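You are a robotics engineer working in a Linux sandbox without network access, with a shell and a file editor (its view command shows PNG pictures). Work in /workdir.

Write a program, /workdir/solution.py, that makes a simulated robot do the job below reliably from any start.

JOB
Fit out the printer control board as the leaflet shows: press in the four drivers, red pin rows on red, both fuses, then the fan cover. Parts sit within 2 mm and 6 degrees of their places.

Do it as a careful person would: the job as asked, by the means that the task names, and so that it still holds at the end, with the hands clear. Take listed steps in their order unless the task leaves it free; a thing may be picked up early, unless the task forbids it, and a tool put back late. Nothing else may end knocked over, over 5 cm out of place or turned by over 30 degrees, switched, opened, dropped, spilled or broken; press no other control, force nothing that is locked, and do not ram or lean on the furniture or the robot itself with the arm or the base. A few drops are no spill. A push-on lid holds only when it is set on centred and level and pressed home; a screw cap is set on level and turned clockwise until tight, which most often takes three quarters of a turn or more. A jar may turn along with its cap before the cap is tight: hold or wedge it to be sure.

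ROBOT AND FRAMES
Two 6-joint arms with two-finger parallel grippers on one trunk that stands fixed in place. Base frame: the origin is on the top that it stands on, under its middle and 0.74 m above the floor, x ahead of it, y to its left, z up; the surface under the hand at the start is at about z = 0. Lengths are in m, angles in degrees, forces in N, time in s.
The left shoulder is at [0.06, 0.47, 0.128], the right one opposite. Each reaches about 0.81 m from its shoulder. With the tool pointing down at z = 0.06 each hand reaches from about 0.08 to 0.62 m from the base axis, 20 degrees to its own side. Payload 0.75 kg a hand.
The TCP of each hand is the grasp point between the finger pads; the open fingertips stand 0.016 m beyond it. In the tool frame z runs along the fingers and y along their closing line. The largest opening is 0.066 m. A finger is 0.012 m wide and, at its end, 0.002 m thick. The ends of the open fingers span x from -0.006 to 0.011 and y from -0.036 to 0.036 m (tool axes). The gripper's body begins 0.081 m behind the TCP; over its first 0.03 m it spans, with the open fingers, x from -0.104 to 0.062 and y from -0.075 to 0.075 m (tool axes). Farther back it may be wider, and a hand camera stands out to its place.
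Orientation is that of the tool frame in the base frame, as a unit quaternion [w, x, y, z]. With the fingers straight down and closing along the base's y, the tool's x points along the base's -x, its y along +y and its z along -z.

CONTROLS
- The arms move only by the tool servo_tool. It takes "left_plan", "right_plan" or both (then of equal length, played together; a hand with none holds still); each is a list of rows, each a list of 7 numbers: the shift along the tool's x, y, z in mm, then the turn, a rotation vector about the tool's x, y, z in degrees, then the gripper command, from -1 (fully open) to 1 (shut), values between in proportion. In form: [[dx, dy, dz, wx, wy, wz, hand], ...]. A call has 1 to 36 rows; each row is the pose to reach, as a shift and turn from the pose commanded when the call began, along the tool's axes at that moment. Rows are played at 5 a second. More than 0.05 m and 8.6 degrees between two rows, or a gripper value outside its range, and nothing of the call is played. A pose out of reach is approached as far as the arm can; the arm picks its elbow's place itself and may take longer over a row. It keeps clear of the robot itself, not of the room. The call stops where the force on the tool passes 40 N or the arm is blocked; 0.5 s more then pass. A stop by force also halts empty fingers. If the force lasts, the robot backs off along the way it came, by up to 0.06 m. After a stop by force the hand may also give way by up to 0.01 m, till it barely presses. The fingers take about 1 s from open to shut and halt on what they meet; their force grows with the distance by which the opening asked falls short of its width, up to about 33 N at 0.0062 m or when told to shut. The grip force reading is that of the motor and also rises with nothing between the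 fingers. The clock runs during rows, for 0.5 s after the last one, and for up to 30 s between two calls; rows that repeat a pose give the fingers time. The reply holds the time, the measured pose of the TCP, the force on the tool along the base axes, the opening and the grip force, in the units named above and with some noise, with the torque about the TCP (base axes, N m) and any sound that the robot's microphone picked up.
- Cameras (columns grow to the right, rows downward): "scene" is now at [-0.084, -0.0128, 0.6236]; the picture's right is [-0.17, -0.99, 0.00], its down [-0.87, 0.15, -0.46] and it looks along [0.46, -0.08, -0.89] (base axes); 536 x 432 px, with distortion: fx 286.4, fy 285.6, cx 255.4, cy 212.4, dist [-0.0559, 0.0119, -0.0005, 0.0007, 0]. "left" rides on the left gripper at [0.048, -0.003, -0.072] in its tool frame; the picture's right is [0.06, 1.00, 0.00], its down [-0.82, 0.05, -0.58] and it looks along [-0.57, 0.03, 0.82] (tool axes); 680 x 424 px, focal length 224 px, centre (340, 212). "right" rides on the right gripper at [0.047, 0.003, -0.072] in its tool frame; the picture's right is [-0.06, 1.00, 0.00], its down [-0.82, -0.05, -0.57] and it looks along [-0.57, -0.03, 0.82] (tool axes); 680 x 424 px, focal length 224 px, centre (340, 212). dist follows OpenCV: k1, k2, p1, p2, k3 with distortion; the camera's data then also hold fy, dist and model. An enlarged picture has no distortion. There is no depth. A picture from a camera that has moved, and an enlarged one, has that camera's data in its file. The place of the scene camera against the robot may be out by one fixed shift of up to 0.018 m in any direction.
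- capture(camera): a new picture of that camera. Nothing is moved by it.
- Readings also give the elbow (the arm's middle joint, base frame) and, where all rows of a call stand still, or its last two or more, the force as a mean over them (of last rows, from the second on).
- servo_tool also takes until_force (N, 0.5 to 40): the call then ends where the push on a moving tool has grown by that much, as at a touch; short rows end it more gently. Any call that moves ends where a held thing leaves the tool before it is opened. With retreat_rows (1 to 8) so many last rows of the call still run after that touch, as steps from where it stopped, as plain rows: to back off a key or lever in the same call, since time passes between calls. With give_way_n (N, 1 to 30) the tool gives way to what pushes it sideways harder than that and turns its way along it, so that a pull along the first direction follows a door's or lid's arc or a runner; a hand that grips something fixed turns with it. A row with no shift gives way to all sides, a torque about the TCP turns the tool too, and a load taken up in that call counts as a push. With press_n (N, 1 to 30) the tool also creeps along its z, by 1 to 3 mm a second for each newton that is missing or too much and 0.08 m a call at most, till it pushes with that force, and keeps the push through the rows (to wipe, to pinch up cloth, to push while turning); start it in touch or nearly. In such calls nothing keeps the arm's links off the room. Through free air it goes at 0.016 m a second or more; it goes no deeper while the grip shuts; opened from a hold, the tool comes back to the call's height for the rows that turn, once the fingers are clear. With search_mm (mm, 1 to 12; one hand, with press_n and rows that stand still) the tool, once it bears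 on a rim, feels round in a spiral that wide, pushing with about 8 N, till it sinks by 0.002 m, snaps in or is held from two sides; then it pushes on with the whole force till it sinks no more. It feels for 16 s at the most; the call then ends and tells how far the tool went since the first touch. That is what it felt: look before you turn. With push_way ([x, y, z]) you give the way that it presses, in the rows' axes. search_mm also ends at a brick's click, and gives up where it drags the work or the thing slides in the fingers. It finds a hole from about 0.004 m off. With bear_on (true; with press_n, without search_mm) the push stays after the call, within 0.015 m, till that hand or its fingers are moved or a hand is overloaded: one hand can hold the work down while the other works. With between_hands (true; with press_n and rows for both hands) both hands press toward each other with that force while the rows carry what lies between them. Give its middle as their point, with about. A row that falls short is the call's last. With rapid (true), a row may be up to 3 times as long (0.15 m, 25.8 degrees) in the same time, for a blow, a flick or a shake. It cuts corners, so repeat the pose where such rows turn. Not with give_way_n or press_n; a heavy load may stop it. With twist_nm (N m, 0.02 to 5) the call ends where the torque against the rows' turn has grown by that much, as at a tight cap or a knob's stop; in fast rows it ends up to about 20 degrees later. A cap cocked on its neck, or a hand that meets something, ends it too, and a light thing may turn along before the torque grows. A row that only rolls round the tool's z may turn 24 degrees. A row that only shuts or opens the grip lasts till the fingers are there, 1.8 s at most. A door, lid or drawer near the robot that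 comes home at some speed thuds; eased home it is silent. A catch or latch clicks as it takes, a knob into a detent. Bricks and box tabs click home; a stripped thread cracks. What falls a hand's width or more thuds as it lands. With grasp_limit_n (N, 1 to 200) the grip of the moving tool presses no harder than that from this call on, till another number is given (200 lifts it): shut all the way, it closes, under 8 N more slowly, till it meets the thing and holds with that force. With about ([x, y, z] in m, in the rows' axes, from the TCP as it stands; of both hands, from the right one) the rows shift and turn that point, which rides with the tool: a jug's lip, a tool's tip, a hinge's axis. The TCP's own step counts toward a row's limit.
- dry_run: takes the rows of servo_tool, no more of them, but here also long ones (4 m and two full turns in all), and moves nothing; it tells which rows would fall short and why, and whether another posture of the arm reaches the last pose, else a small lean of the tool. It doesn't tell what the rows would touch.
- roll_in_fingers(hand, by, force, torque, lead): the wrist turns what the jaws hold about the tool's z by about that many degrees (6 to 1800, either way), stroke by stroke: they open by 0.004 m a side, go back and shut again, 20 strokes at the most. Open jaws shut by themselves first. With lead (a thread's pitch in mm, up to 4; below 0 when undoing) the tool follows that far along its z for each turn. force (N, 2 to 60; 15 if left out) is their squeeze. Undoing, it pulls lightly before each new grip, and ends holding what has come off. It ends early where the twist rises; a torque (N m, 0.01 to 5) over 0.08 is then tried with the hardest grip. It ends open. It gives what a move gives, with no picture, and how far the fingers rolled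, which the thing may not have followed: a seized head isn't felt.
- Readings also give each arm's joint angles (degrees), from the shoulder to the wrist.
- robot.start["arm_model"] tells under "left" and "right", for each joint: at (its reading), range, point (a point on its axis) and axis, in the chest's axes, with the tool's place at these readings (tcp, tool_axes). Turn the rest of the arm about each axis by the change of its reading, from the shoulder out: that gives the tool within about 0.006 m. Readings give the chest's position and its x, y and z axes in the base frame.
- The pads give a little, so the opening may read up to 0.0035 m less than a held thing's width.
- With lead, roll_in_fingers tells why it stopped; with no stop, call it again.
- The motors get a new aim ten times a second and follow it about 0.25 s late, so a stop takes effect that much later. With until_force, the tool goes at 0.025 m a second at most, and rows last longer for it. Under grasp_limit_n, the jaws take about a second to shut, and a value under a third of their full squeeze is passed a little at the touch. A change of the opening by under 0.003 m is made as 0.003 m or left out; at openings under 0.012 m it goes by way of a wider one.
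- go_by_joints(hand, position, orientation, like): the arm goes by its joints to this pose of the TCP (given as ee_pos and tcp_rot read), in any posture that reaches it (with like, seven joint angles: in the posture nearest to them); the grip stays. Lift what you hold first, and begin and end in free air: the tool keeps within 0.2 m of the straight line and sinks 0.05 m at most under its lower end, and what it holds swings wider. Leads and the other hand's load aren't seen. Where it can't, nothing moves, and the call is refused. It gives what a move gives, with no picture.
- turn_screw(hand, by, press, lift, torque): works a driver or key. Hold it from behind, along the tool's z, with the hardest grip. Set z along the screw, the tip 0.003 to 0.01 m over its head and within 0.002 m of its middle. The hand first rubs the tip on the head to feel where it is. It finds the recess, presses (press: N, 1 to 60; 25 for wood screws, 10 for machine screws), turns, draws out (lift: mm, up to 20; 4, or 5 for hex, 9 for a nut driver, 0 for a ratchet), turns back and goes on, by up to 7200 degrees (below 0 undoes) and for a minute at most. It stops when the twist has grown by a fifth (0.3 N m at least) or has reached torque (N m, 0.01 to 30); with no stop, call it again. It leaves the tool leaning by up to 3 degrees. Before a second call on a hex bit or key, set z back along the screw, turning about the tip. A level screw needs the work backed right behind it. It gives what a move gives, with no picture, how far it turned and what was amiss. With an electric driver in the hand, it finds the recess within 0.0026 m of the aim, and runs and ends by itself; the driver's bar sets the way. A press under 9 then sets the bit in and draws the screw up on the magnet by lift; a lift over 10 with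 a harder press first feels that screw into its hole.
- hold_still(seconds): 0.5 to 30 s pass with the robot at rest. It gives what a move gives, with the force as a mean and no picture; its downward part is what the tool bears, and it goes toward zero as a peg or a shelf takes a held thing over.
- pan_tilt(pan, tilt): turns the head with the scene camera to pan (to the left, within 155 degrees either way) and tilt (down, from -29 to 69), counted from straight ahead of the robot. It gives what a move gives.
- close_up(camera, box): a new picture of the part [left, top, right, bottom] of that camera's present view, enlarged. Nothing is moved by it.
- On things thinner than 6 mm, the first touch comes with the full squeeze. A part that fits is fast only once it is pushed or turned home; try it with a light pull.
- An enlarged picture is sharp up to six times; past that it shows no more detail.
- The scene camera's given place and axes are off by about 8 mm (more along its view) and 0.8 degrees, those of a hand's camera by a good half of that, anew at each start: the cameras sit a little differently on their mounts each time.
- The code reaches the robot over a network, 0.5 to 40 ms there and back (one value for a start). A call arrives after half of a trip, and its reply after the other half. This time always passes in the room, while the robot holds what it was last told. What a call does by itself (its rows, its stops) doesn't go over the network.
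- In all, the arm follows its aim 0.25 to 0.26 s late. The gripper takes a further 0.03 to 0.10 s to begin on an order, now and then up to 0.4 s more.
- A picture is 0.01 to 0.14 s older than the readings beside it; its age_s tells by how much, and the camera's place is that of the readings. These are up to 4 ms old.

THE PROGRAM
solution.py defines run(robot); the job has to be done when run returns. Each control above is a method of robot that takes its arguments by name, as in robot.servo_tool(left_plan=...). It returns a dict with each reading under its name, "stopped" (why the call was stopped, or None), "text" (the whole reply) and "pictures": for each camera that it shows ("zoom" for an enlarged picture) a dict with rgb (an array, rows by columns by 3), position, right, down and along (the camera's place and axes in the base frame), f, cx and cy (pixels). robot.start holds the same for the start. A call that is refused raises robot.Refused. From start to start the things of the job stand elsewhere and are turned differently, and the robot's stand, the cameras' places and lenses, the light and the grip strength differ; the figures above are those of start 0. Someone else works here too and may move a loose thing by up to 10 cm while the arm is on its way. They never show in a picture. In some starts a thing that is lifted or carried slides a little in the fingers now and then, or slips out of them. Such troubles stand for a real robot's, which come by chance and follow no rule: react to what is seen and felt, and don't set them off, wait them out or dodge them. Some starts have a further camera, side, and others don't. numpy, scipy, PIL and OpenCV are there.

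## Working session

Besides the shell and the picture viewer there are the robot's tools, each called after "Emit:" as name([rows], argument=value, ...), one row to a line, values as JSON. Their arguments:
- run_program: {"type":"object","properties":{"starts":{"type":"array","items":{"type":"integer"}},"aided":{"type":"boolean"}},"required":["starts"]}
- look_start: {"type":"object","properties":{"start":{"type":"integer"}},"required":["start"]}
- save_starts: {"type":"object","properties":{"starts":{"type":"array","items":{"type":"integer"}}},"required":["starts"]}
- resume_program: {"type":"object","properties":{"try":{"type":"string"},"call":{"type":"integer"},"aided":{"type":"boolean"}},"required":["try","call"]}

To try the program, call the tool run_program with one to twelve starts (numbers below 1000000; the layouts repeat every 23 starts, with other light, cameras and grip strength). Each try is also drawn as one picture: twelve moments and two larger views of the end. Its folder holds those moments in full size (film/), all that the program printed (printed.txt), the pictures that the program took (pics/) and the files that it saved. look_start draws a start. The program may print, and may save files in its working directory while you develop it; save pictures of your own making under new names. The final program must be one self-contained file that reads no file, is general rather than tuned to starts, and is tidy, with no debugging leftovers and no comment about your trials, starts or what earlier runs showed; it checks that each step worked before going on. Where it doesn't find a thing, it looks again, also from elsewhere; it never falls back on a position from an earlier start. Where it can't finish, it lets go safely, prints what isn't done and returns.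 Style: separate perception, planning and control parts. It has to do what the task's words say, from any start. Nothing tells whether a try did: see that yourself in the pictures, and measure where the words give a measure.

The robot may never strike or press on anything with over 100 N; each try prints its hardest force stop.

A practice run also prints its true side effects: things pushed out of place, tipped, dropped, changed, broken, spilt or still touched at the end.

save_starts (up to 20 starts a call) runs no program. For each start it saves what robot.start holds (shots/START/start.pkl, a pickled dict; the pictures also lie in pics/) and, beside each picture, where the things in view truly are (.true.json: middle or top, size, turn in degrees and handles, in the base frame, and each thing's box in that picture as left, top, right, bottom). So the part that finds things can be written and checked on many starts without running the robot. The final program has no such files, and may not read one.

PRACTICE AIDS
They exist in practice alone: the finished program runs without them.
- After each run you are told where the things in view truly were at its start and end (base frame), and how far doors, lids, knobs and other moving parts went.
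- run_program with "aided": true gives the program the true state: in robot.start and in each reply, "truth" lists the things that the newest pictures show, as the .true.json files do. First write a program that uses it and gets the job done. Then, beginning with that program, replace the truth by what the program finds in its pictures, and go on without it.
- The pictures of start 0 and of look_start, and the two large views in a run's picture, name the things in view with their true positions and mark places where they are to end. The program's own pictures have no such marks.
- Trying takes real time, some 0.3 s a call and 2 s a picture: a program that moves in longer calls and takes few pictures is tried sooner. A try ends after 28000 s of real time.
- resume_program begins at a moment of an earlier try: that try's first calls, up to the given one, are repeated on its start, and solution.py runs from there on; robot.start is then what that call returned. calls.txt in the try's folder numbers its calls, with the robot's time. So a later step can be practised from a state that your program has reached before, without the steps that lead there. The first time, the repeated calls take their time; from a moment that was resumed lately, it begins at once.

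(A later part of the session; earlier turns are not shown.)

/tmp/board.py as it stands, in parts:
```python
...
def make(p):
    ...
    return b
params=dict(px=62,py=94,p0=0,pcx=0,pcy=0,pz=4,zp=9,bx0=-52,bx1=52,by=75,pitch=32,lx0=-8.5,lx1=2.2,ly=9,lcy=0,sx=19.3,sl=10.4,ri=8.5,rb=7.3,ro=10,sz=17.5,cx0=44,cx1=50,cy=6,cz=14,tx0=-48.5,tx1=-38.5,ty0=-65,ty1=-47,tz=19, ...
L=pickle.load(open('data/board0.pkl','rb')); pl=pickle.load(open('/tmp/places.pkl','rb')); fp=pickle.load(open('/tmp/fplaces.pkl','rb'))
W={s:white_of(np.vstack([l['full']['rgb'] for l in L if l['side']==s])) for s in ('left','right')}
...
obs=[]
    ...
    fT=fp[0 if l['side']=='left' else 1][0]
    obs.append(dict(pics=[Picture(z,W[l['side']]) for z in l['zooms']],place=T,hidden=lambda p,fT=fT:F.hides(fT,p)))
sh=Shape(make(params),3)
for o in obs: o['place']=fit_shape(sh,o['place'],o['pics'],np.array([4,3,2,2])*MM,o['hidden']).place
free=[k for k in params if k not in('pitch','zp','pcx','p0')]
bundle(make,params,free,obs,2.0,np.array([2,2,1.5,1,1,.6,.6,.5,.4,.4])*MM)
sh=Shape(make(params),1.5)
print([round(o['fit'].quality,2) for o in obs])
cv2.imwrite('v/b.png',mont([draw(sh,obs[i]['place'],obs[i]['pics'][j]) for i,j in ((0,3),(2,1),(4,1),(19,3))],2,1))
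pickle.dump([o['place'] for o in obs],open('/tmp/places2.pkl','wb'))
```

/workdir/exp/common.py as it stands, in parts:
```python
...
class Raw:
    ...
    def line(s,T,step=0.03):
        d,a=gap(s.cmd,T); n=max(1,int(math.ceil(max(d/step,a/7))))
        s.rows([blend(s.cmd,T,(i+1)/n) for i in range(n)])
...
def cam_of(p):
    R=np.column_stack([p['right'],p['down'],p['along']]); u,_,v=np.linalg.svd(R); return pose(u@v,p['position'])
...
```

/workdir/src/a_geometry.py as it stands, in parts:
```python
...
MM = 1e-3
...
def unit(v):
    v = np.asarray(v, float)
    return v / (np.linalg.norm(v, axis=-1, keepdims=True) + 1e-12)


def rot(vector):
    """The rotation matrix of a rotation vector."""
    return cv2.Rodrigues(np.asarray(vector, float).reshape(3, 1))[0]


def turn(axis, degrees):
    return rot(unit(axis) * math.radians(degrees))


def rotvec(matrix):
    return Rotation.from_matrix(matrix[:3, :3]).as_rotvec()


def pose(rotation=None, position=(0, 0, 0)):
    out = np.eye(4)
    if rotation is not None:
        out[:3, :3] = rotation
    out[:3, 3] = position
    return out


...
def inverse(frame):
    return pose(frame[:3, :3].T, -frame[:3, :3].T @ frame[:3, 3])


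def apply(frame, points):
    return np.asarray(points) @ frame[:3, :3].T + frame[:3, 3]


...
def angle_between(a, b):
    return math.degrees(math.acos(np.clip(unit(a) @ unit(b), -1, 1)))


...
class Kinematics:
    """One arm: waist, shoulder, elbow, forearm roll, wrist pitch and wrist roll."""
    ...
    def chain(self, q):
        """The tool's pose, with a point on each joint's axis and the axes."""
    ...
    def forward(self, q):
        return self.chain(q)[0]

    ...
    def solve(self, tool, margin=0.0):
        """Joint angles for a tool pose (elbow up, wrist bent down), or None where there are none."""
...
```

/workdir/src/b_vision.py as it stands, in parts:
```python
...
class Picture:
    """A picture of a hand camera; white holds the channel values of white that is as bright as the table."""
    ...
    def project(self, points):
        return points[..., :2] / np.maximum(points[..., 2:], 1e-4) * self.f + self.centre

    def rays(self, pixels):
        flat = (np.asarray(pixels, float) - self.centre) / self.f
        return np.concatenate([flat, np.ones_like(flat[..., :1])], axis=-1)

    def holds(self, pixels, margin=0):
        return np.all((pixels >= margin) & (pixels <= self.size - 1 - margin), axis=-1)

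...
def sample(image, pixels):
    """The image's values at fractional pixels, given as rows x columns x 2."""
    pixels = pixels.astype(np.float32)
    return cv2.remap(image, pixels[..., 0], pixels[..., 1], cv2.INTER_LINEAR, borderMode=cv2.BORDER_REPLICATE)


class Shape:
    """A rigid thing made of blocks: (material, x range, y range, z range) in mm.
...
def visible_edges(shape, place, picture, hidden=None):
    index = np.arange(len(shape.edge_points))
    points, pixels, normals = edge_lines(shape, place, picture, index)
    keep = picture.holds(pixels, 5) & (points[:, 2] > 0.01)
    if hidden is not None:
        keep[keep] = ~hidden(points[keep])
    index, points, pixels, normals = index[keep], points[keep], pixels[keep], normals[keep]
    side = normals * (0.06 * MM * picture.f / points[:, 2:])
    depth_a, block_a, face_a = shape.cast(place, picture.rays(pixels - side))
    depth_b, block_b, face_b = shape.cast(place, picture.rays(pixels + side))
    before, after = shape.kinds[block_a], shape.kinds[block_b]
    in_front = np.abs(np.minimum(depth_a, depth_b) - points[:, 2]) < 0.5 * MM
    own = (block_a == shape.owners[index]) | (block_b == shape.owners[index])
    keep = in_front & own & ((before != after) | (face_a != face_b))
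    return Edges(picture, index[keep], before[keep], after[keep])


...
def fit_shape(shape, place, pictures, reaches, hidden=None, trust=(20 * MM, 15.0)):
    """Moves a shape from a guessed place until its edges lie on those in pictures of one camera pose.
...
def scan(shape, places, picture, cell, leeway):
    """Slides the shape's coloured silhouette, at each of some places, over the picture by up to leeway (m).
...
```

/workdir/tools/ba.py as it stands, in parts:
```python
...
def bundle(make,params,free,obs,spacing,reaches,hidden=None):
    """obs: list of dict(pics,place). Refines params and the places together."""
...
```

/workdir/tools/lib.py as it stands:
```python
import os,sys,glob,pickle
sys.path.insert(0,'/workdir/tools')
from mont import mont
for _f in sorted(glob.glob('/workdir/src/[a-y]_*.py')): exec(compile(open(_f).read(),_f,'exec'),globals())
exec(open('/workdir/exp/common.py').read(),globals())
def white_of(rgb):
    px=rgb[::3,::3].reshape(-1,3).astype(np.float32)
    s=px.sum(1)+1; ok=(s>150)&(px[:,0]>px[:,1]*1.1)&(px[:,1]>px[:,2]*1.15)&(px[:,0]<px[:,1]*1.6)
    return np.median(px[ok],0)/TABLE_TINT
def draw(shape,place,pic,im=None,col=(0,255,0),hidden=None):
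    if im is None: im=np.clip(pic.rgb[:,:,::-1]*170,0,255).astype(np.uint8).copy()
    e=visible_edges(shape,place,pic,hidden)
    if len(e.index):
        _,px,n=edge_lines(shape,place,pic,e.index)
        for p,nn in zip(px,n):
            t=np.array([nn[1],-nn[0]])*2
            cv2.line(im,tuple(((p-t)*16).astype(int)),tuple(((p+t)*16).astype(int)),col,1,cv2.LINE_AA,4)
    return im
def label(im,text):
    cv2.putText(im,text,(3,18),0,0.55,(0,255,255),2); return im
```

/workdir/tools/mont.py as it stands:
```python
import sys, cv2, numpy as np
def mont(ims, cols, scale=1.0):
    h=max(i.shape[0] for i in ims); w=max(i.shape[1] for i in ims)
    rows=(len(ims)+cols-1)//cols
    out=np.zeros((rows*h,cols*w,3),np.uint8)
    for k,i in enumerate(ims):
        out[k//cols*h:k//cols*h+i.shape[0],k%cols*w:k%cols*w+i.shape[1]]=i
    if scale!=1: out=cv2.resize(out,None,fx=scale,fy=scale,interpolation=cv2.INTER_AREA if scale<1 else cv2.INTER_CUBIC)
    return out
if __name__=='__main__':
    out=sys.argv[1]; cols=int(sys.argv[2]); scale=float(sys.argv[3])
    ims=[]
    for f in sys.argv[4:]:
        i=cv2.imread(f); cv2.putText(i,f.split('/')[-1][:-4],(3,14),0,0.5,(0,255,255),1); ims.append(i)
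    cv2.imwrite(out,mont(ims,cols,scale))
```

View /workdir/v/b.png

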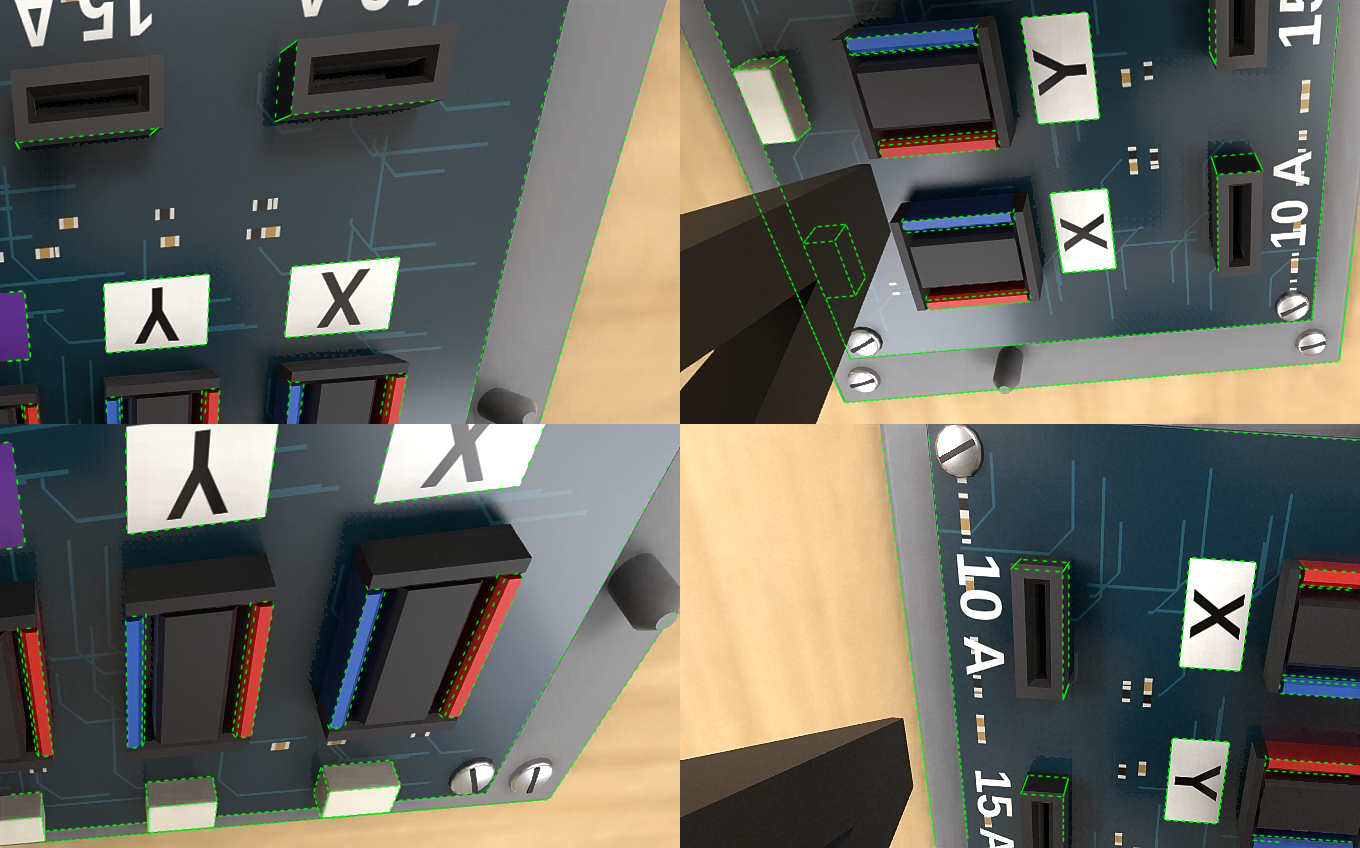

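```bash
cd /workdir; python3 - <<'EOF'
s=open('src/b_vision.py').read()
s=s.replace("""    keep = in_front & own & ((before != after) | (face_a != face_b))""","""    stepped = np.maximum(depth_a, depth_b) > points[:, 2] + 2 * MM
    keep = in_front & own & ((before != after) | (face_a != face_b) | stepped)""")
open('src/b_vision.py','w').write(s)
s=open('/tmp/board.py').read()
s=s.replace("""params=dict(px=62""","""params0=dict(px=62""").replace("L=pickle.load(open('data/board0","""params=dict(px=61.8,py=93.8,pcx=0,pcy=0,p0=0,pz=3.6,zp=10.6,bx0=-51.8,bx1=51.8,by=74.8,pitch=32,lx0=-9.6,lx1=1.6,ly=9.1,lcy=0,sx=17.9,sl=10.3,ri=8.2,rb=7.1,ro=9.9,sz=19.1,cx0=42,cx1=48,cy=6.2,cz=17.3,tx0=-50,tx1=-40,ty0=-64,ty1=-46,tz=21,f1=44.6,f2=4.5,fx=-34,fw=4.1,fl=10.5,fz=19)
L=pickle.load(open('data/board0""",1)
s=s.replace("('pitch','zp','pcx','p0')","('pitch','zp','pcx')").replace("place=T,hidden","place=T@pose(None,[0,0,-0.0016]),hidden").replace("pickle.load(open('/tmp/places.pkl','rb'))","pickle.load(open('/tmp/places2.pkl','rb'))").replace("open('/tmp/places2.pkl','wb')","open('/tmp/places3.pkl','wb')")
s=s.replace("np.array([2,2,1.5,1,1,.6,.6,.5,.4,.4])*MM)","np.array([1.5,1,1,.6,.6,.6,.5,.5,.4,.4,.4,.3,.3,.3])*MM)")
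s=s.replace("sh=Shape(make(params),3)\n","""sh=Shape(make(params),3)
for i in (21,23,24): 
    o=obs[i]; best=None
    for d in itertools.product((-3,0,3),repeat=2):
        f=fit_shape(sh,inverse(cam_of(L[i]['full']))@pose(rot(np.radians([1+d[0]/2,-2.5+d[1]/2,0])),[.312+d[0]*.002,-.028+d[1]*.002,0]),[Picture(L[i]['full'],W['left'])],np.array([8,6,4,3,2,1])*MM,o['hidden'])
        if best is None or f.quality>best.quality: best=f
    o['place']=best.place
""")
s+='''
def ortho(z,x0,x1,y0,y1,res=0.04):
    xs=np.arange(x1,x0,-res); ys=np.arange(y1,y0,-res); P=np.stack(np.broadcast_arrays(xs[:,None],ys[None,:],z),-1)*MM
    st=[]
    for o in obs:
        if o['fit'].quality<0.6: continue
        C=apply(o['place'],P)
        for pic in o['pics']:
            if pic.f/C[...,2].mean()<3000: continue
            uv=pic.project(C); v=sample(pic.rgb,uv); 
            if o['hidden'](C[::40,::40].reshape(-1,3)).any() or not pic.holds(uv).all(): continue
            st.append(v/np.median(v))
    im=np.clip(np.sqrt(np.mean(st,0))*110,0,255).astype(np.uint8)[:,:,::-1].copy()
    for x in range(int(x0)+1,int(x1)):
        r=int((x1-x)/res); cv2.line(im,(0,r),(14 if x%2==0 else 7,r),(0,255,255),1)
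        if x%2==0: cv2.putText(im,str(x),(16,r+4),0,0.35,(0,255,255),1)
    for y in range(int(y0)+1,int(y1)):
        c=int((y1-y)/res); cv2.line(im,(c,0),(c,14 if y%2==0 else 7),(0,255,255),1)
        if y%2==0: cv2.putText(im,str(y),(c-8,26),0,0.35,(0,255,255),1)
    return im,np.mean(np.std(st,0)),len(st)
for z in (18,18.5,19,19.5,20): print(z,ortho(z,-38.5,-29.5,-6,15,0.1)[1:],ortho(z,8,28,10,22,0.1)[1:])
for z in (13,14,15,16,17,18,19): print(z,ortho(z,16.5,19.5,81.5,84.5,0.1)[1:])
ims=[ortho(params['sz'],3,33,2,30,0.05)[0],np.vstack([ortho(19,-41,-27,31,57,0.05)[0],ortho(19,-41,-27,-9,17,0.05)[0]]),np.vstack([ortho(z,13,23,77,89,0.05)[0] for z in (12,15.6,18)])]
cv2.imwrite('v/b.png',np.hstack([np.pad(i,((0,600-i.shape[0]),(0,4),(0,0))) for i in ims]))
'''
open('/tmp/board.py','w').write(s)
EOF
python3 /tmp/board.py | tail -15
```

```text
reach 0.3 median miss 0.08830570614560328 step 0.03864392031626487
px=61.68(0.04), py=93.69(0.05), pcy=0.06(0.04), p0=0.11(0.13), pz=3.38(0.06), bx0=-51.73(0.05), bx1=51.80(0.05), by=74.73(0.03), lx0=-9.59(0.03), lx1=1.62(0.03), ly=9.11(0.01), lcy=-0.05(0.02), sx=17.76(0.05), sl=10.20(0.03), ri=7.97(0.04), rb=7.26(0.03), ro=9.89(0.01), sz=19.17(0.04), cx0=42.17(0.04), cx1=48.06(0.06), cy=6.19(0.03), cz=17.30(0.05), tx0=-49.86(0.08), tx1=-40.07(0.07), ty0=-63.99(0.12), ty1=-46.10(0.08), tz=21.30(0.12), f1=44.98(0.06), f2=4.97(0.05), fx=-33.93(0.04), fw=4.14(0.02), fl=10.83(0.04), fz=19.02(0.10)
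[0.74, 0.76, 0.74, 0.78, 0.74, 0.73, 0.68, 0.8, 0.75, 0.44, 0.47, 0.56, 0.54, 0.65, 0.63, 0.69, 0.63, 0.86, 0.83, 0.83, 0.86, 0.8, 0.78, 0.78, 0.71, 0.83, 0.66, 0.82, 0.82, 0.57, 0.6, 0.75, 0.73, 0.88]
18 (np.float32(0.1820814), 19) (np.float32(0.11749882), 21)
18.5 (np.float32(0.12811539), 19) (np.float32(0.1105889), 21)
19 (np.float32(0.11616745), 19) (np.float32(0.10524281), 20)
19.5 (np.float32(0.1296447), 19) (np.float32(0.12674184), 20)
20 (np.float32(0.15689294), 19) (np.float32(0.16088338), 20)
13 (np.float32(0.15230505), 14)
14 (np.float32(0.18681286), 13)
15 (np.float32(0.1538351), 12)
16 (np.float32(0.08021967), 12)
17 (np.float32(0.11006099), 12)
18 (np.float32(0.10834993), 12)
19 (np.float32(0.10446264), 12)
```

View /workdir/v/b.png

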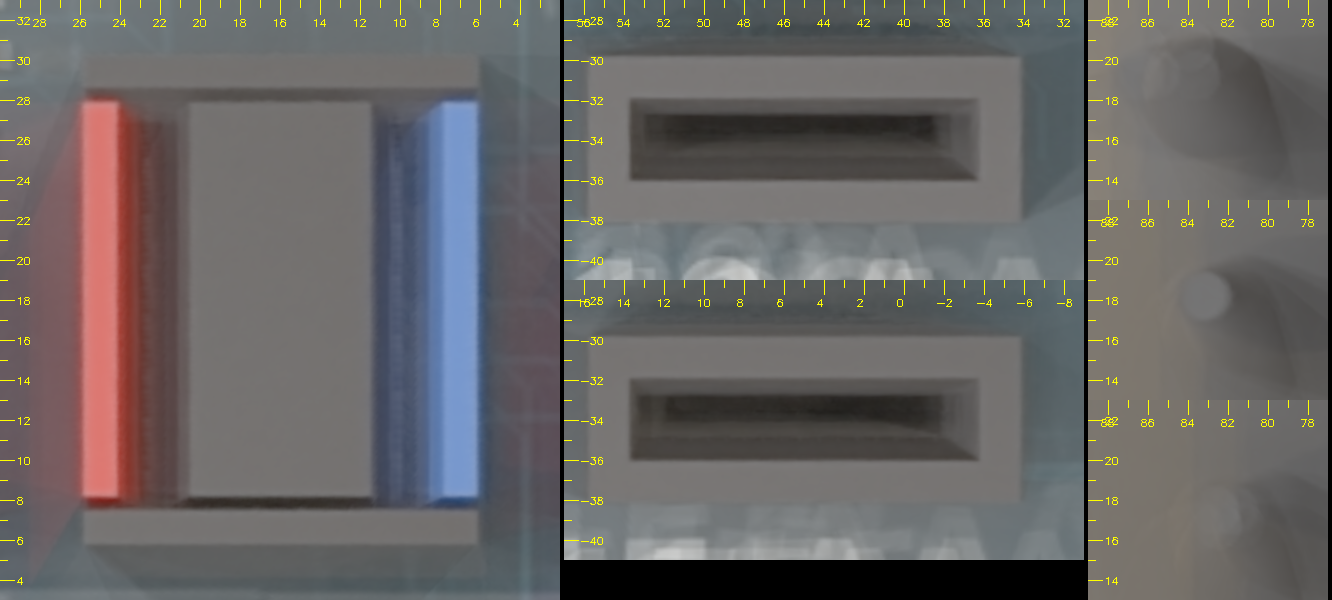

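```bash
cd /workdir; cat > /tmp/kin.py <<'EOF'
exec(open('/workdir/tools/lib.py').read())
from scipy.optimize import least_squares
L=pickle.load(open('data/board0.pkl','rb')); pl=pickle.load(open('/tmp/places3.pkl','rb')); fp=pickle.load(open('/tmp/fplaces.pkl','rb'))
st=pickle.load(open('shots/0/start.pkl','rb'))
def torque(k,q):
    T,P,A=k.chain(q)
    ms=[(0.8,P[1]+(P[2]-P[1])*0.74,1),(0.74,P[2]+(P[3]-P[2])*0.62,2),(0.115,P[3]+T[:3,2]*0.047,4),(0.70,P[3]+T[:3,2]*0.115-T[:3,0]*0.012,5)]
    return np.array([sum(np.cross(c-P[j],[0,0,-9.81*m])@A[j] for m,c,l in ms if l>=j) for j in range(6)])
for side in ('right','left'):
    k=Kinematics(st['arm_model'][side],np.array([0,0,0.128]))
    D=[(l,T) for l,T in zip(L,pl) if l['side']==side]
    M0=np.mean([inverse(l['meas'])@cam_of(l['full']) for l,T in D],0); u,_,v=np.linalg.svd(M0[:3,:3]); M0[:3,:3]=u@v
    fT=fp[0 if side=='left' else 1][0]
    Mf=pose(M0[:3,:3],-M0[:3,:3]@(apply(fT,[0.004,0,0.016]))+[0.004,0,0.016])
    Q=[k.solve(cam_of(l['full'])@inverse(M0)) for l,T in D]
    tau=[torque(k,q) for q in Q]
    # joint errors per view for a nominal board
    B=pose(None,[0.315,-0.028,0])
    print(side,Mf[:3,3]*1000)
    for (l,T),q,t in zip(D,Q,tau):
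        qt=k.solve(B@inverse(T)@inverse(Mf))
        print(np.round(np.degrees(q)).astype(int),np.degrees(qt-q) if qt is not None else None,t[1:])
    for mode in (0,1,2):
        def res(x):
            B=pose(turn(Z,x[2]),[0.315+x[0]*MM,-0.028+x[1]*MM,0]); M=Mf@pose(rot(np.radians(x[3:6])),x[6:9]*MM); r=[]
            for (l,T),q,t in zip(D,Q,tau):
                d=x[9:15]+(mode>0)*x[15:21]*t+(mode>1)*x[21:27]*np.tanh(t/0.05)
                E=k.forward(q+np.radians(d))@M@T@inverse(B)
                tip=k.forward(q)[:3,3]
                r+=list((apply(E,tip)-tip)*1000)+list(np.degrees(rotvec(E))*3)
            return np.concatenate([r,x[3:6]/0.5,x[6:9]/0.5,x[9:]/5,[x[2]/.1]])
        s=least_squares(res,np.zeros(27),loss='soft_l1'); r=res(s.x)[:6*len(D)].reshape(-1,6)
        print(' mode',mode,'rms mm',r[:,:3].std(0),'deg',r[:,3:].std(0)/3); print('   board',s.x[:3],'cam',s.x[3:9],'\n   off',s.x[9:15],'flex',s.x[15:21],'lash',s.x[21:])
EOF
python3 /tmp/kin.py
```

```text
right [ 42.01   4.9  -65.16]
[58 35 67  0 78 58] [-1.47  1.07 -2.25  2.62  2.06 -0.88] [ 8.37  3.69  0.07  0.03 -0.  ]
[  64   32   77    0   74 -115] [-1.4   0.34 -1.07  2.23  1.06 -0.77] [ 7.87  3.49 -0.07 -0.07  0.  ]
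[ 63  39  63   0  79 -27] [-1.23  0.86 -2.02  2.11  1.92 -0.55] [ 8.67  3.72 -0.03  0.06  0.  ]
[ 60  29  79   0  74 104] [-1.64  0.69 -1.56  2.78  1.51 -1.18] [ 7.65  3.51  0.08 -0.06 -0.  ]
[ 69  29  83 -31  62  83] [-1.55  0.44 -1.34  2.96  0.96 -1.32] [ 7.79  3.64  0.42  0.04 -0.  ]
[ 55  19 100  32  39 -57] [-1.4   0.71 -1.57  1.97  2.02 -0.18] [ 6.97  3.71 -0.28  0.27  0.  ]
[64 21 94 -9 47 23] [-1.51  0.61 -1.42  2.94  1.54 -1.27] [ 7.16  3.74  0.11  0.32 -0.  ]
[  48   25   87   30   78 -111] [-1.28  0.73 -1.59  1.84  1.64 -0.2 ] [ 7.14  3.37 -0.44 -0.19  0.  ]
[ 50  45  51  19 102  51] [-1.38  1.84 -3.51  2.51  2.82 -0.12] [ 8.86  3.54 -0.22 -0.19 -0.  ]
[ 63 -17 132  -1  46   4] [-2.34 -0.43 -0.58  3.3   1.98 -2.38] [3.09 3.73 0.02 0.35 0.  ]
[ 59   4 101   0  76   0] [-1.96  0.83 -1.71  2.54  2.1  -1.43] [ 5.41  3.69  0.    0.07 -0.  ]
[ 64  12  92  -9  89 -35] [-1.52  0.7  -1.41  1.96  1.38 -0.97] [ 6.08  3.52  0.08 -0.12  0.  ]
[ 31  12  98  21  68 -87] [-1.52  0.4  -0.82  2.03  0.97 -0.73] [ 6.11  3.58 -0.34  0.01  0.  ]
[ 87   4 111 -21  61  77] [-2.17 -0.13 -0.76  3.24  0.94 -2.05] [ 5.21  3.52  0.3   0.06 -0.  ]
[ 38  -8 111   8  73 -54] [-2.39  0.73 -0.38  2.77  0.52 -2.06] [ 4.12  3.76 -0.17  0.1   0.  ]
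[74 19 90  0 72 74] [-1.78  0.46 -1.13  2.67  1.4  -1.33] [ 6.76  3.54  0.08  0.   -0.  ]
[56 15 69  0 98 26] [-1.86  1.9  -3.31  2.59  2.91 -1.02] [ 6.65  3.77  0.04  0.04 -0.  ]
 mode 0 rms mm [1.   1.61 1.31] deg [0.19 0.17 0.07]
   board [-7.57  1.48  0.  ] cam [ 0.35  0.08 -0.16  0.25  0.47 -0.27] 
   off [-0.59  0.09 -0.52  2.34  0.99  0.19] flex [0. 0. 0. 0. 0. 0.] lash [0. 0. 0. 0. 0. 0.]
 mode 1 rms mm [0.97 1.57 1.34] deg [0.19 0.17 0.08]
   board [-7.75  1.07  0.  ] cam [ 0.31  0.08 -0.14  0.23  0.39 -0.14] 
   off [-0.6  -0.23 -0.11  2.35  0.99  0.16] flex [-0.    0.03 -0.09  0.22  0.43  0.1 ] lash [0. 0. 0. 0. 0. 0.]
 mode 2 rms mm [0.95 1.57 1.35] deg [0.19 0.18 0.07]
   board [-7.69  0.98  0.  ] cam [ 0.32  0.07 -0.14  0.21  0.36 -0.14] 
   off [-0.61 -0.13 -0.08  2.36  0.99  0.14] flex [-0.    0.04 -0.07  0.38  0.66  0.02] lash [ 0.   -0.13 -0.08 -0.05 -0.05  0.31]
left [ 43.15  -4.96 -69.29]
[-58  35  67   0  79 -58] [ 1.76  0.76 -1.49 -3.05  1.73  2.18] [ 8.37  3.69 -0.07  0.03  0.  ]
[-64  32  77   0  74 115] [ 1.97 -0.31  0.24 -3.23 -0.04  2.47] [ 7.87  3.48  0.07 -0.08 -0.  ]
[-63  39  63   0  79  27] [ 1.61  0.04 -0.3  -2.57  0.6   1.92] [ 8.66  3.73  0.03  0.06 -0.  ]
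[ -60   29   80    0   74 -104] [ 2.02  0.71 -1.34 -3.46  1.56  2.5 ] [ 7.63  3.49 -0.08 -0.06  0.  ]
[-69  29  83  32  62 -82] [ 1.81  0.44 -1.04 -3.47  1.16  2.35] [ 7.78  3.63 -0.43  0.04  0.  ]
[-55  19 100 -32  39  56] [ 1.82  0.07 -0.38 -2.92  0.89  1.97] [ 6.97  3.69  0.28  0.27 -0.  ]
[-64  21  94   8  47 -23] [ 1.64  0.24 -0.62 -2.75  1.07  1.79] [ 7.15  3.75 -0.1   0.33 -0.  ]
[-48  24  87 -29  78 110] [ 2.09  0.27 -0.47 -3.11  0.73  2.43] [ 7.11  3.39  0.44 -0.18 -0.  ]
[-50  44  52 -19 101 -51] [ 1.73  1.58 -2.84 -2.97  2.52  1.82] [ 8.81  3.54  0.21 -0.19  0.  ]
[-63 -17 133   2  46  -5] [ 2.26  0.23 -0.48 -2.94  0.89  2.53] [ 3.08  3.72 -0.02  0.34  0.  ]
[-59   4 101   0  76   1] [ 1.84  0.31 -0.72 -2.57  1.08  2.09] [ 5.4   3.7  -0.    0.07  0.  ]
[-64  12  92   9  89  35] [ 1.87  0.03 -0.16 -2.46  0.16  2.27] [ 6.04  3.53 -0.08 -0.12 -0.  ]
[-31  12  99 -21  68  86] [ 1.98  0.68 -1.14 -2.86  0.9   2.25] [ 6.08  3.58  0.33  0.01 -0.  ]
[-87   4 111  21  61 -77] [ 2.14 -0.1  -0.28 -3.37  0.88  2.57] [ 5.22  3.5  -0.31  0.05  0.  ]
[-38  -8 111  -8  73  54] [ 2.09  0.64 -0.83 -2.78  0.62  2.43] [ 4.13  3.75  0.17  0.1  -0.  ]
[-74  19  90   0  72 -74] [ 2.03  0.4  -0.78 -3.17  1.37  2.49] [ 6.76  3.55 -0.08  0.01  0.  ]
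[-56  16  69   0  98 -26] [ 1.92  0.74 -1.2  -2.79  1.37  2.25] [ 6.67  3.77 -0.04  0.04  0.  ]
 mode 0 rms mm [0.41 0.34 0.45] deg [0.07 0.08 0.07]
   board [-7.06 -3.69 -0.  ] cam [ 0.17  0.11  0.67 -0.48  0.03 -0.39] 
   off [ 0.96  0.19 -0.44 -3.12  0.65  0.92] flex [0. 0. 0. 0. 0. 0.] lash [0. 0. 0. 0. 0. 0.]
 mode 1 rms mm [0.35 0.31 0.42] deg [0.06 0.12 0.05]
   board [-7.04 -3.92  0.  ] cam [ 0.11  0.11  0.68 -0.49  0.02 -0.21] 
   off [ 0.95  0.3  -0.95 -3.13  0.7   0.89] flex [ 0.   -0.01  0.12  0.3   0.25 -0.08] lash [0. 0. 0. 0. 0. 0.]
 mode 2 rms mm [0.35 0.3  0.42] deg [0.05 0.12 0.05]
   board [-7.05 -3.94  0.  ] cam [ 0.12  0.1   0.68 -0.5   0.03 -0.22] 
   off [ 0.95  0.16 -0.46 -3.13  0.69  0.88] flex [ 0.   -0.01  0.11  0.33  0.14 -0.01] lash [ 0.    0.16 -0.46 -0.02  0.03 -0.29]
```

```bash
cd /workdir; cat > /tmp/parts.py <<'EOF'
exec(open('/workdir/tools/ba.py').read())
def driver(col):
    def make(p):
        P=type('P',(),p)
        b=[(col,(-P.L,P.L),(-P.W,P.W),(P.h,P.b)),(col,(-P.sl,P.sl),(-P.sw,P.sw),(P.b,P.sb))]
        for m,s in (('red',1),('blue',-1)):
            b+=[(m,(-P.L,P.L),(s*P.wi,s*P.W),(0,P.h)),(m,(-P.L,P.L),(s*P.ti,s*P.W),(P.b,P.t))]
            b+=[('gold',((i-3.5)*P.pitch-P.pw,(i-3.5)*P.pitch+P.pw),(s*P.row-P.pt,s*P.row+P.pt),(-P.pl,0)) for i in range(8)]
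        b+=[(col,(-P.sl,P.sl),(-P.sw,P.sw),(P.sb,P.top))]
        return b
    return make
dp=dict(L=10.15,W=7.6,h=2.5,b=4.1,sl=7,sw=5,sb=7,wi=5.1,ti=5.1,t=5.3,pitch=2.54,pw=0.45,pt=0.4,row=6.35,pl=6,top=16)
def fuse(col):
    def make(p):
        P=type('P',(),p)
        b=[(col,(-P.T,P.T),(-P.W,P.W),(0,P.h)),(col,(-P.lt,P.lt),(-P.lw,P.lw),(P.h,P.top))]
        for s in (1,-1): b+=[('metal',(-P.bt,P.bt),(s*P.bi,s*P.bo),(-P.bs,0)),('metal',(-P.bt,P.bt),(s*P.bi,s*P.bo),(-P.bs,-P.bl),(-.2,.2),(s*(P.bi+.7),s*(P.bo-.7)))]
        return b
    return make
fp_=dict(T=2,W=9,h=10.3,lt=2.55,lw=9.55,top=12.3,bt=0.6,bi=2,bo=7.2,bs=5.3,bl=6.5)
L=pickle.load(open('data/views0.pkl','rb'))
W={s:white_of(np.vstack([l['full']['rgb'] for l in L if l['side']==s])) for s in ('left','right')}
def rests(sh,rots,centre,step=15):
    out=[]
    for R0 in rots:
        for a in range(0,360,step):
            R=turn(Z,a)@R0; T=pose(R,centre-R@sh.middle); out.append(T)
    return out
ims=[]
allobs={}
for i,l in enumerate(L):
    if l['name'] in('holder','cover'): continue
    isd=l['name'] in('white','purple')
    make=driver(l['name']) if isd else fuse(l['name']); sh=Shape(make(dp if isd else fp_),0.7)
    pic=Picture(l['zoom'],W[l['side']]); C=cam_of(l['zoom'])
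    t0=time.time()
    best=None
    ray=pic.rays(pic.size/2); d=np.linalg.norm(np.array(l['P'])-C[:3,3])
    cen=apply(C,unit(ray)*(d+0.003))
    rots=[turn(X,105),turn(X,-105),turn(Y,100),turn(Y,-100),np.eye(3),turn(X,180)] if isd else [turn(Y,87)]
    sc=scan(sh,[inverse(C)@T for T in rests(sh,rots,cen)],pic,0.8*MM,8*MM); t1=time.time()
    fs=[fit_shape(sh,T,[pic],np.array([2.5,2,1.5,1,1,.6,.4])*MM) for s,T in sc[:3]]
    f=max(fs,key=lambda f:f.quality)
    Wd=C@f.place
    print(i,l['name'],[round(s) for s,T in sc[:3]],[round(x.quality,2) for x in fs],f.count,apply(Wd,sh.middle)*1000,round(angle_between(Wd[:3,2],Z)),round(t1-t0,2),round(time.time()-t1,2))
    allobs.setdefault(l['name'],[]).append(dict(pics=[pic],place=f.place))
for names,mk,pp,fixed in ((('white','purple'),driver,dp,('pitch','row')),(('red','blue'),fuse,fp_,('lw',))):
    for n in names:
        p=dict(pp); print(n)
        import io,contextlib
        buf=io.StringIO()
        with contextlib.redirect_stdout(buf): bundle(mk(n),p,[k for k in p if k not in fixed],allobs[n],0.5,np.array([1,.8,.6,.6,.5,.4,.3,.3,.25,.25])*MM)
        print('\n'.join(buf.getvalue().split('\n')[-3:]))
        sh=Shape(mk(n)(p),0.6)
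        ims+=[draw(sh,o['place'],o['pics'][0])[:,130:550] for o in allobs[n][:3]]
cv2.imwrite('v/b.png',mont(ims,4,0.85))
EOF
python3 /tmp/parts.py
```

```text
0 white [184, 106, 104] [0.9, 0.73, 0.52] 553 [ 136.38 -162.68    9.87] 106 0.26 0.08
1 white [191, 124, 117] [0.96, 0.74, 0.86] 445 [ 144.01 -164.72   10.99] 106 0.27 0.07
2 white [187, 110, 105] [0.84, 0.57, 0.52] 568 [ 147.19 -159.49   11.17] 106 0.26 0.07
3 white [158, 84, 76] [0.9, 0.34, 0.45] 595 [ 136.85 -157.05   10.64] 106 0.26 0.07
4 white [188, 151, 116] [0.91, 0.61, 0.36] 413 [ 133.76 -165.8     8.13] 106 0.3 0.06
5 white [106, 75, 75] [0.6, 0.53, 0.16] 262 [ 144.88 -169.08    2.45] 101 0.31 0.07
6 white [194, 147, 140] [0.75, 0.98, 0.65] 494 [ 131.04 -159.71    8.82] 106 0.3 0.07
7 white [157, 86, 84] [0.88, 0.47, 0.44] 535 [ 143.25 -163.97   10.92] 107 0.26 0.07
8 purple [197, 123, 122] [0.78, 0.54, 0.67] 395 [ 325.97 -172.24   11.13] 108 0.27 0.07
9 purple [210, 122, 111] [0.75, 0.53, 0.64] 551 [ 332.46 -176.56   11.39] 107 0.28 0.09
10 purple [116, 86, 66] [0.68, 0.37, 0.36] 416 [ 337.54 -170.19   12.67] 107 0.27 0.07
11 purple [129, 96, 94] [0.69, 0.26, 0.89] 393 [ 327.41 -181.26    5.59] 107 0.3 0.06
12 purple [223, 154, 132] [0.89, 0.66, 0.67] 383 [ 322.3  -166.49   10.27] 107 0.29 0.07
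13 purple [68, 29, 18] [0.87, 0.54, 0.53] 387 [ 338.03 -173.98    4.59] 108 0.28 0.07
14 red [142, 108, 89] [0.67, 0.67, 0.68] 93 [ 395.91 -190.65    4.75] 88 0.04 0.03
15 red [127, 94, 86] [0.58, 0.61, 0.61] 117 [ 391.75 -183.7     5.29] 85 0.04 0.03
16 red [142, 117, 101] [0.58, 0.57, 0.58] 117 [ 402.69 -186.82    7.27] 89 0.04 0.03
17 red [121, 104, 85] [0.78, 0.78, 0.78] 95 [ 390.94 -191.09    2.37] 90 0.04 0.03
18 red [143, 130, 129] [0.67, 0.13, 0.31] 100 [ 390.45 -178.23    4.51] 87 0.04 0.03
19 red [176, 134, 128] [0.78, 0.78, 0.79] 119 [ 401.47 -191.23   -1.1 ] 90 0.04 0.03
30 blue [148, 95, 92] [0.68, 0.68, 0.69] 125 [290.79 101.47   1.82] 87 0.04 0.03
31 blue [141, 94, 87] [0.62, 0.68, 0.63] 89 [296.94 102.25   0.98] 85 0.04 0.03
32 blue [164, 129, 122] [0.84, 0.84, 0.84] 117 [288.15  94.06   3.48] 88 0.04 0.03
white
reach 0.25 median miss 0.01973725639329169 step 0.028365154051294583
L=10.17(0.03), W=7.53(0.09), h=2.47(0.03), b=4.08(0.03), sl=7.00(0.03), sw=4.73(0.13), sb=6.63(0.38), wi=5.26(0.12), ti=5.21(0.22), t=5.30(0.03), pw=0.43(0.01), pt=0.43(0.04), pl=6.03(0.03), top=15.98(0.06)

purple
reach 0.25 median miss 0.021413692738834273 step 0.02121830491753066
L=10.18(0.03), W=7.60(0.06), h=2.48(0.04), b=4.04(0.04), sl=6.98(0.03), sw=4.79(0.12), sb=6.76(0.41), wi=5.22(0.12), ti=5.22(0.30), t=5.29(0.04), pw=0.46(0.01), pt=0.42(0.03), pl=6.05(0.04), top=15.97(0.07)

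red
reach 0.25 median miss 0.025984066072827328 step 0.012083129843955629
T=1.16(0.14), W=9.00(0.05), h=10.24(0.12), lt=2.17(0.21), top=12.19(0.11), bt=-0.00(0.04), bi=1.94(0.03), bo=7.26(0.05), bs=5.24(0.06), bl=6.47(0.11)

blue
reach 0.25 median miss 0.02944114405756775 step 0.0022315414104149465
T=1.14(0.34), W=8.94(0.08), h=9.89(0.24), lt=1.62(0.81), top=11.92(0.22), bt=-0.00(0.09), bi=1.94(0.04), bo=7.20(0.09), bs=5.15(0.19), bl=6.24(0.20)
```

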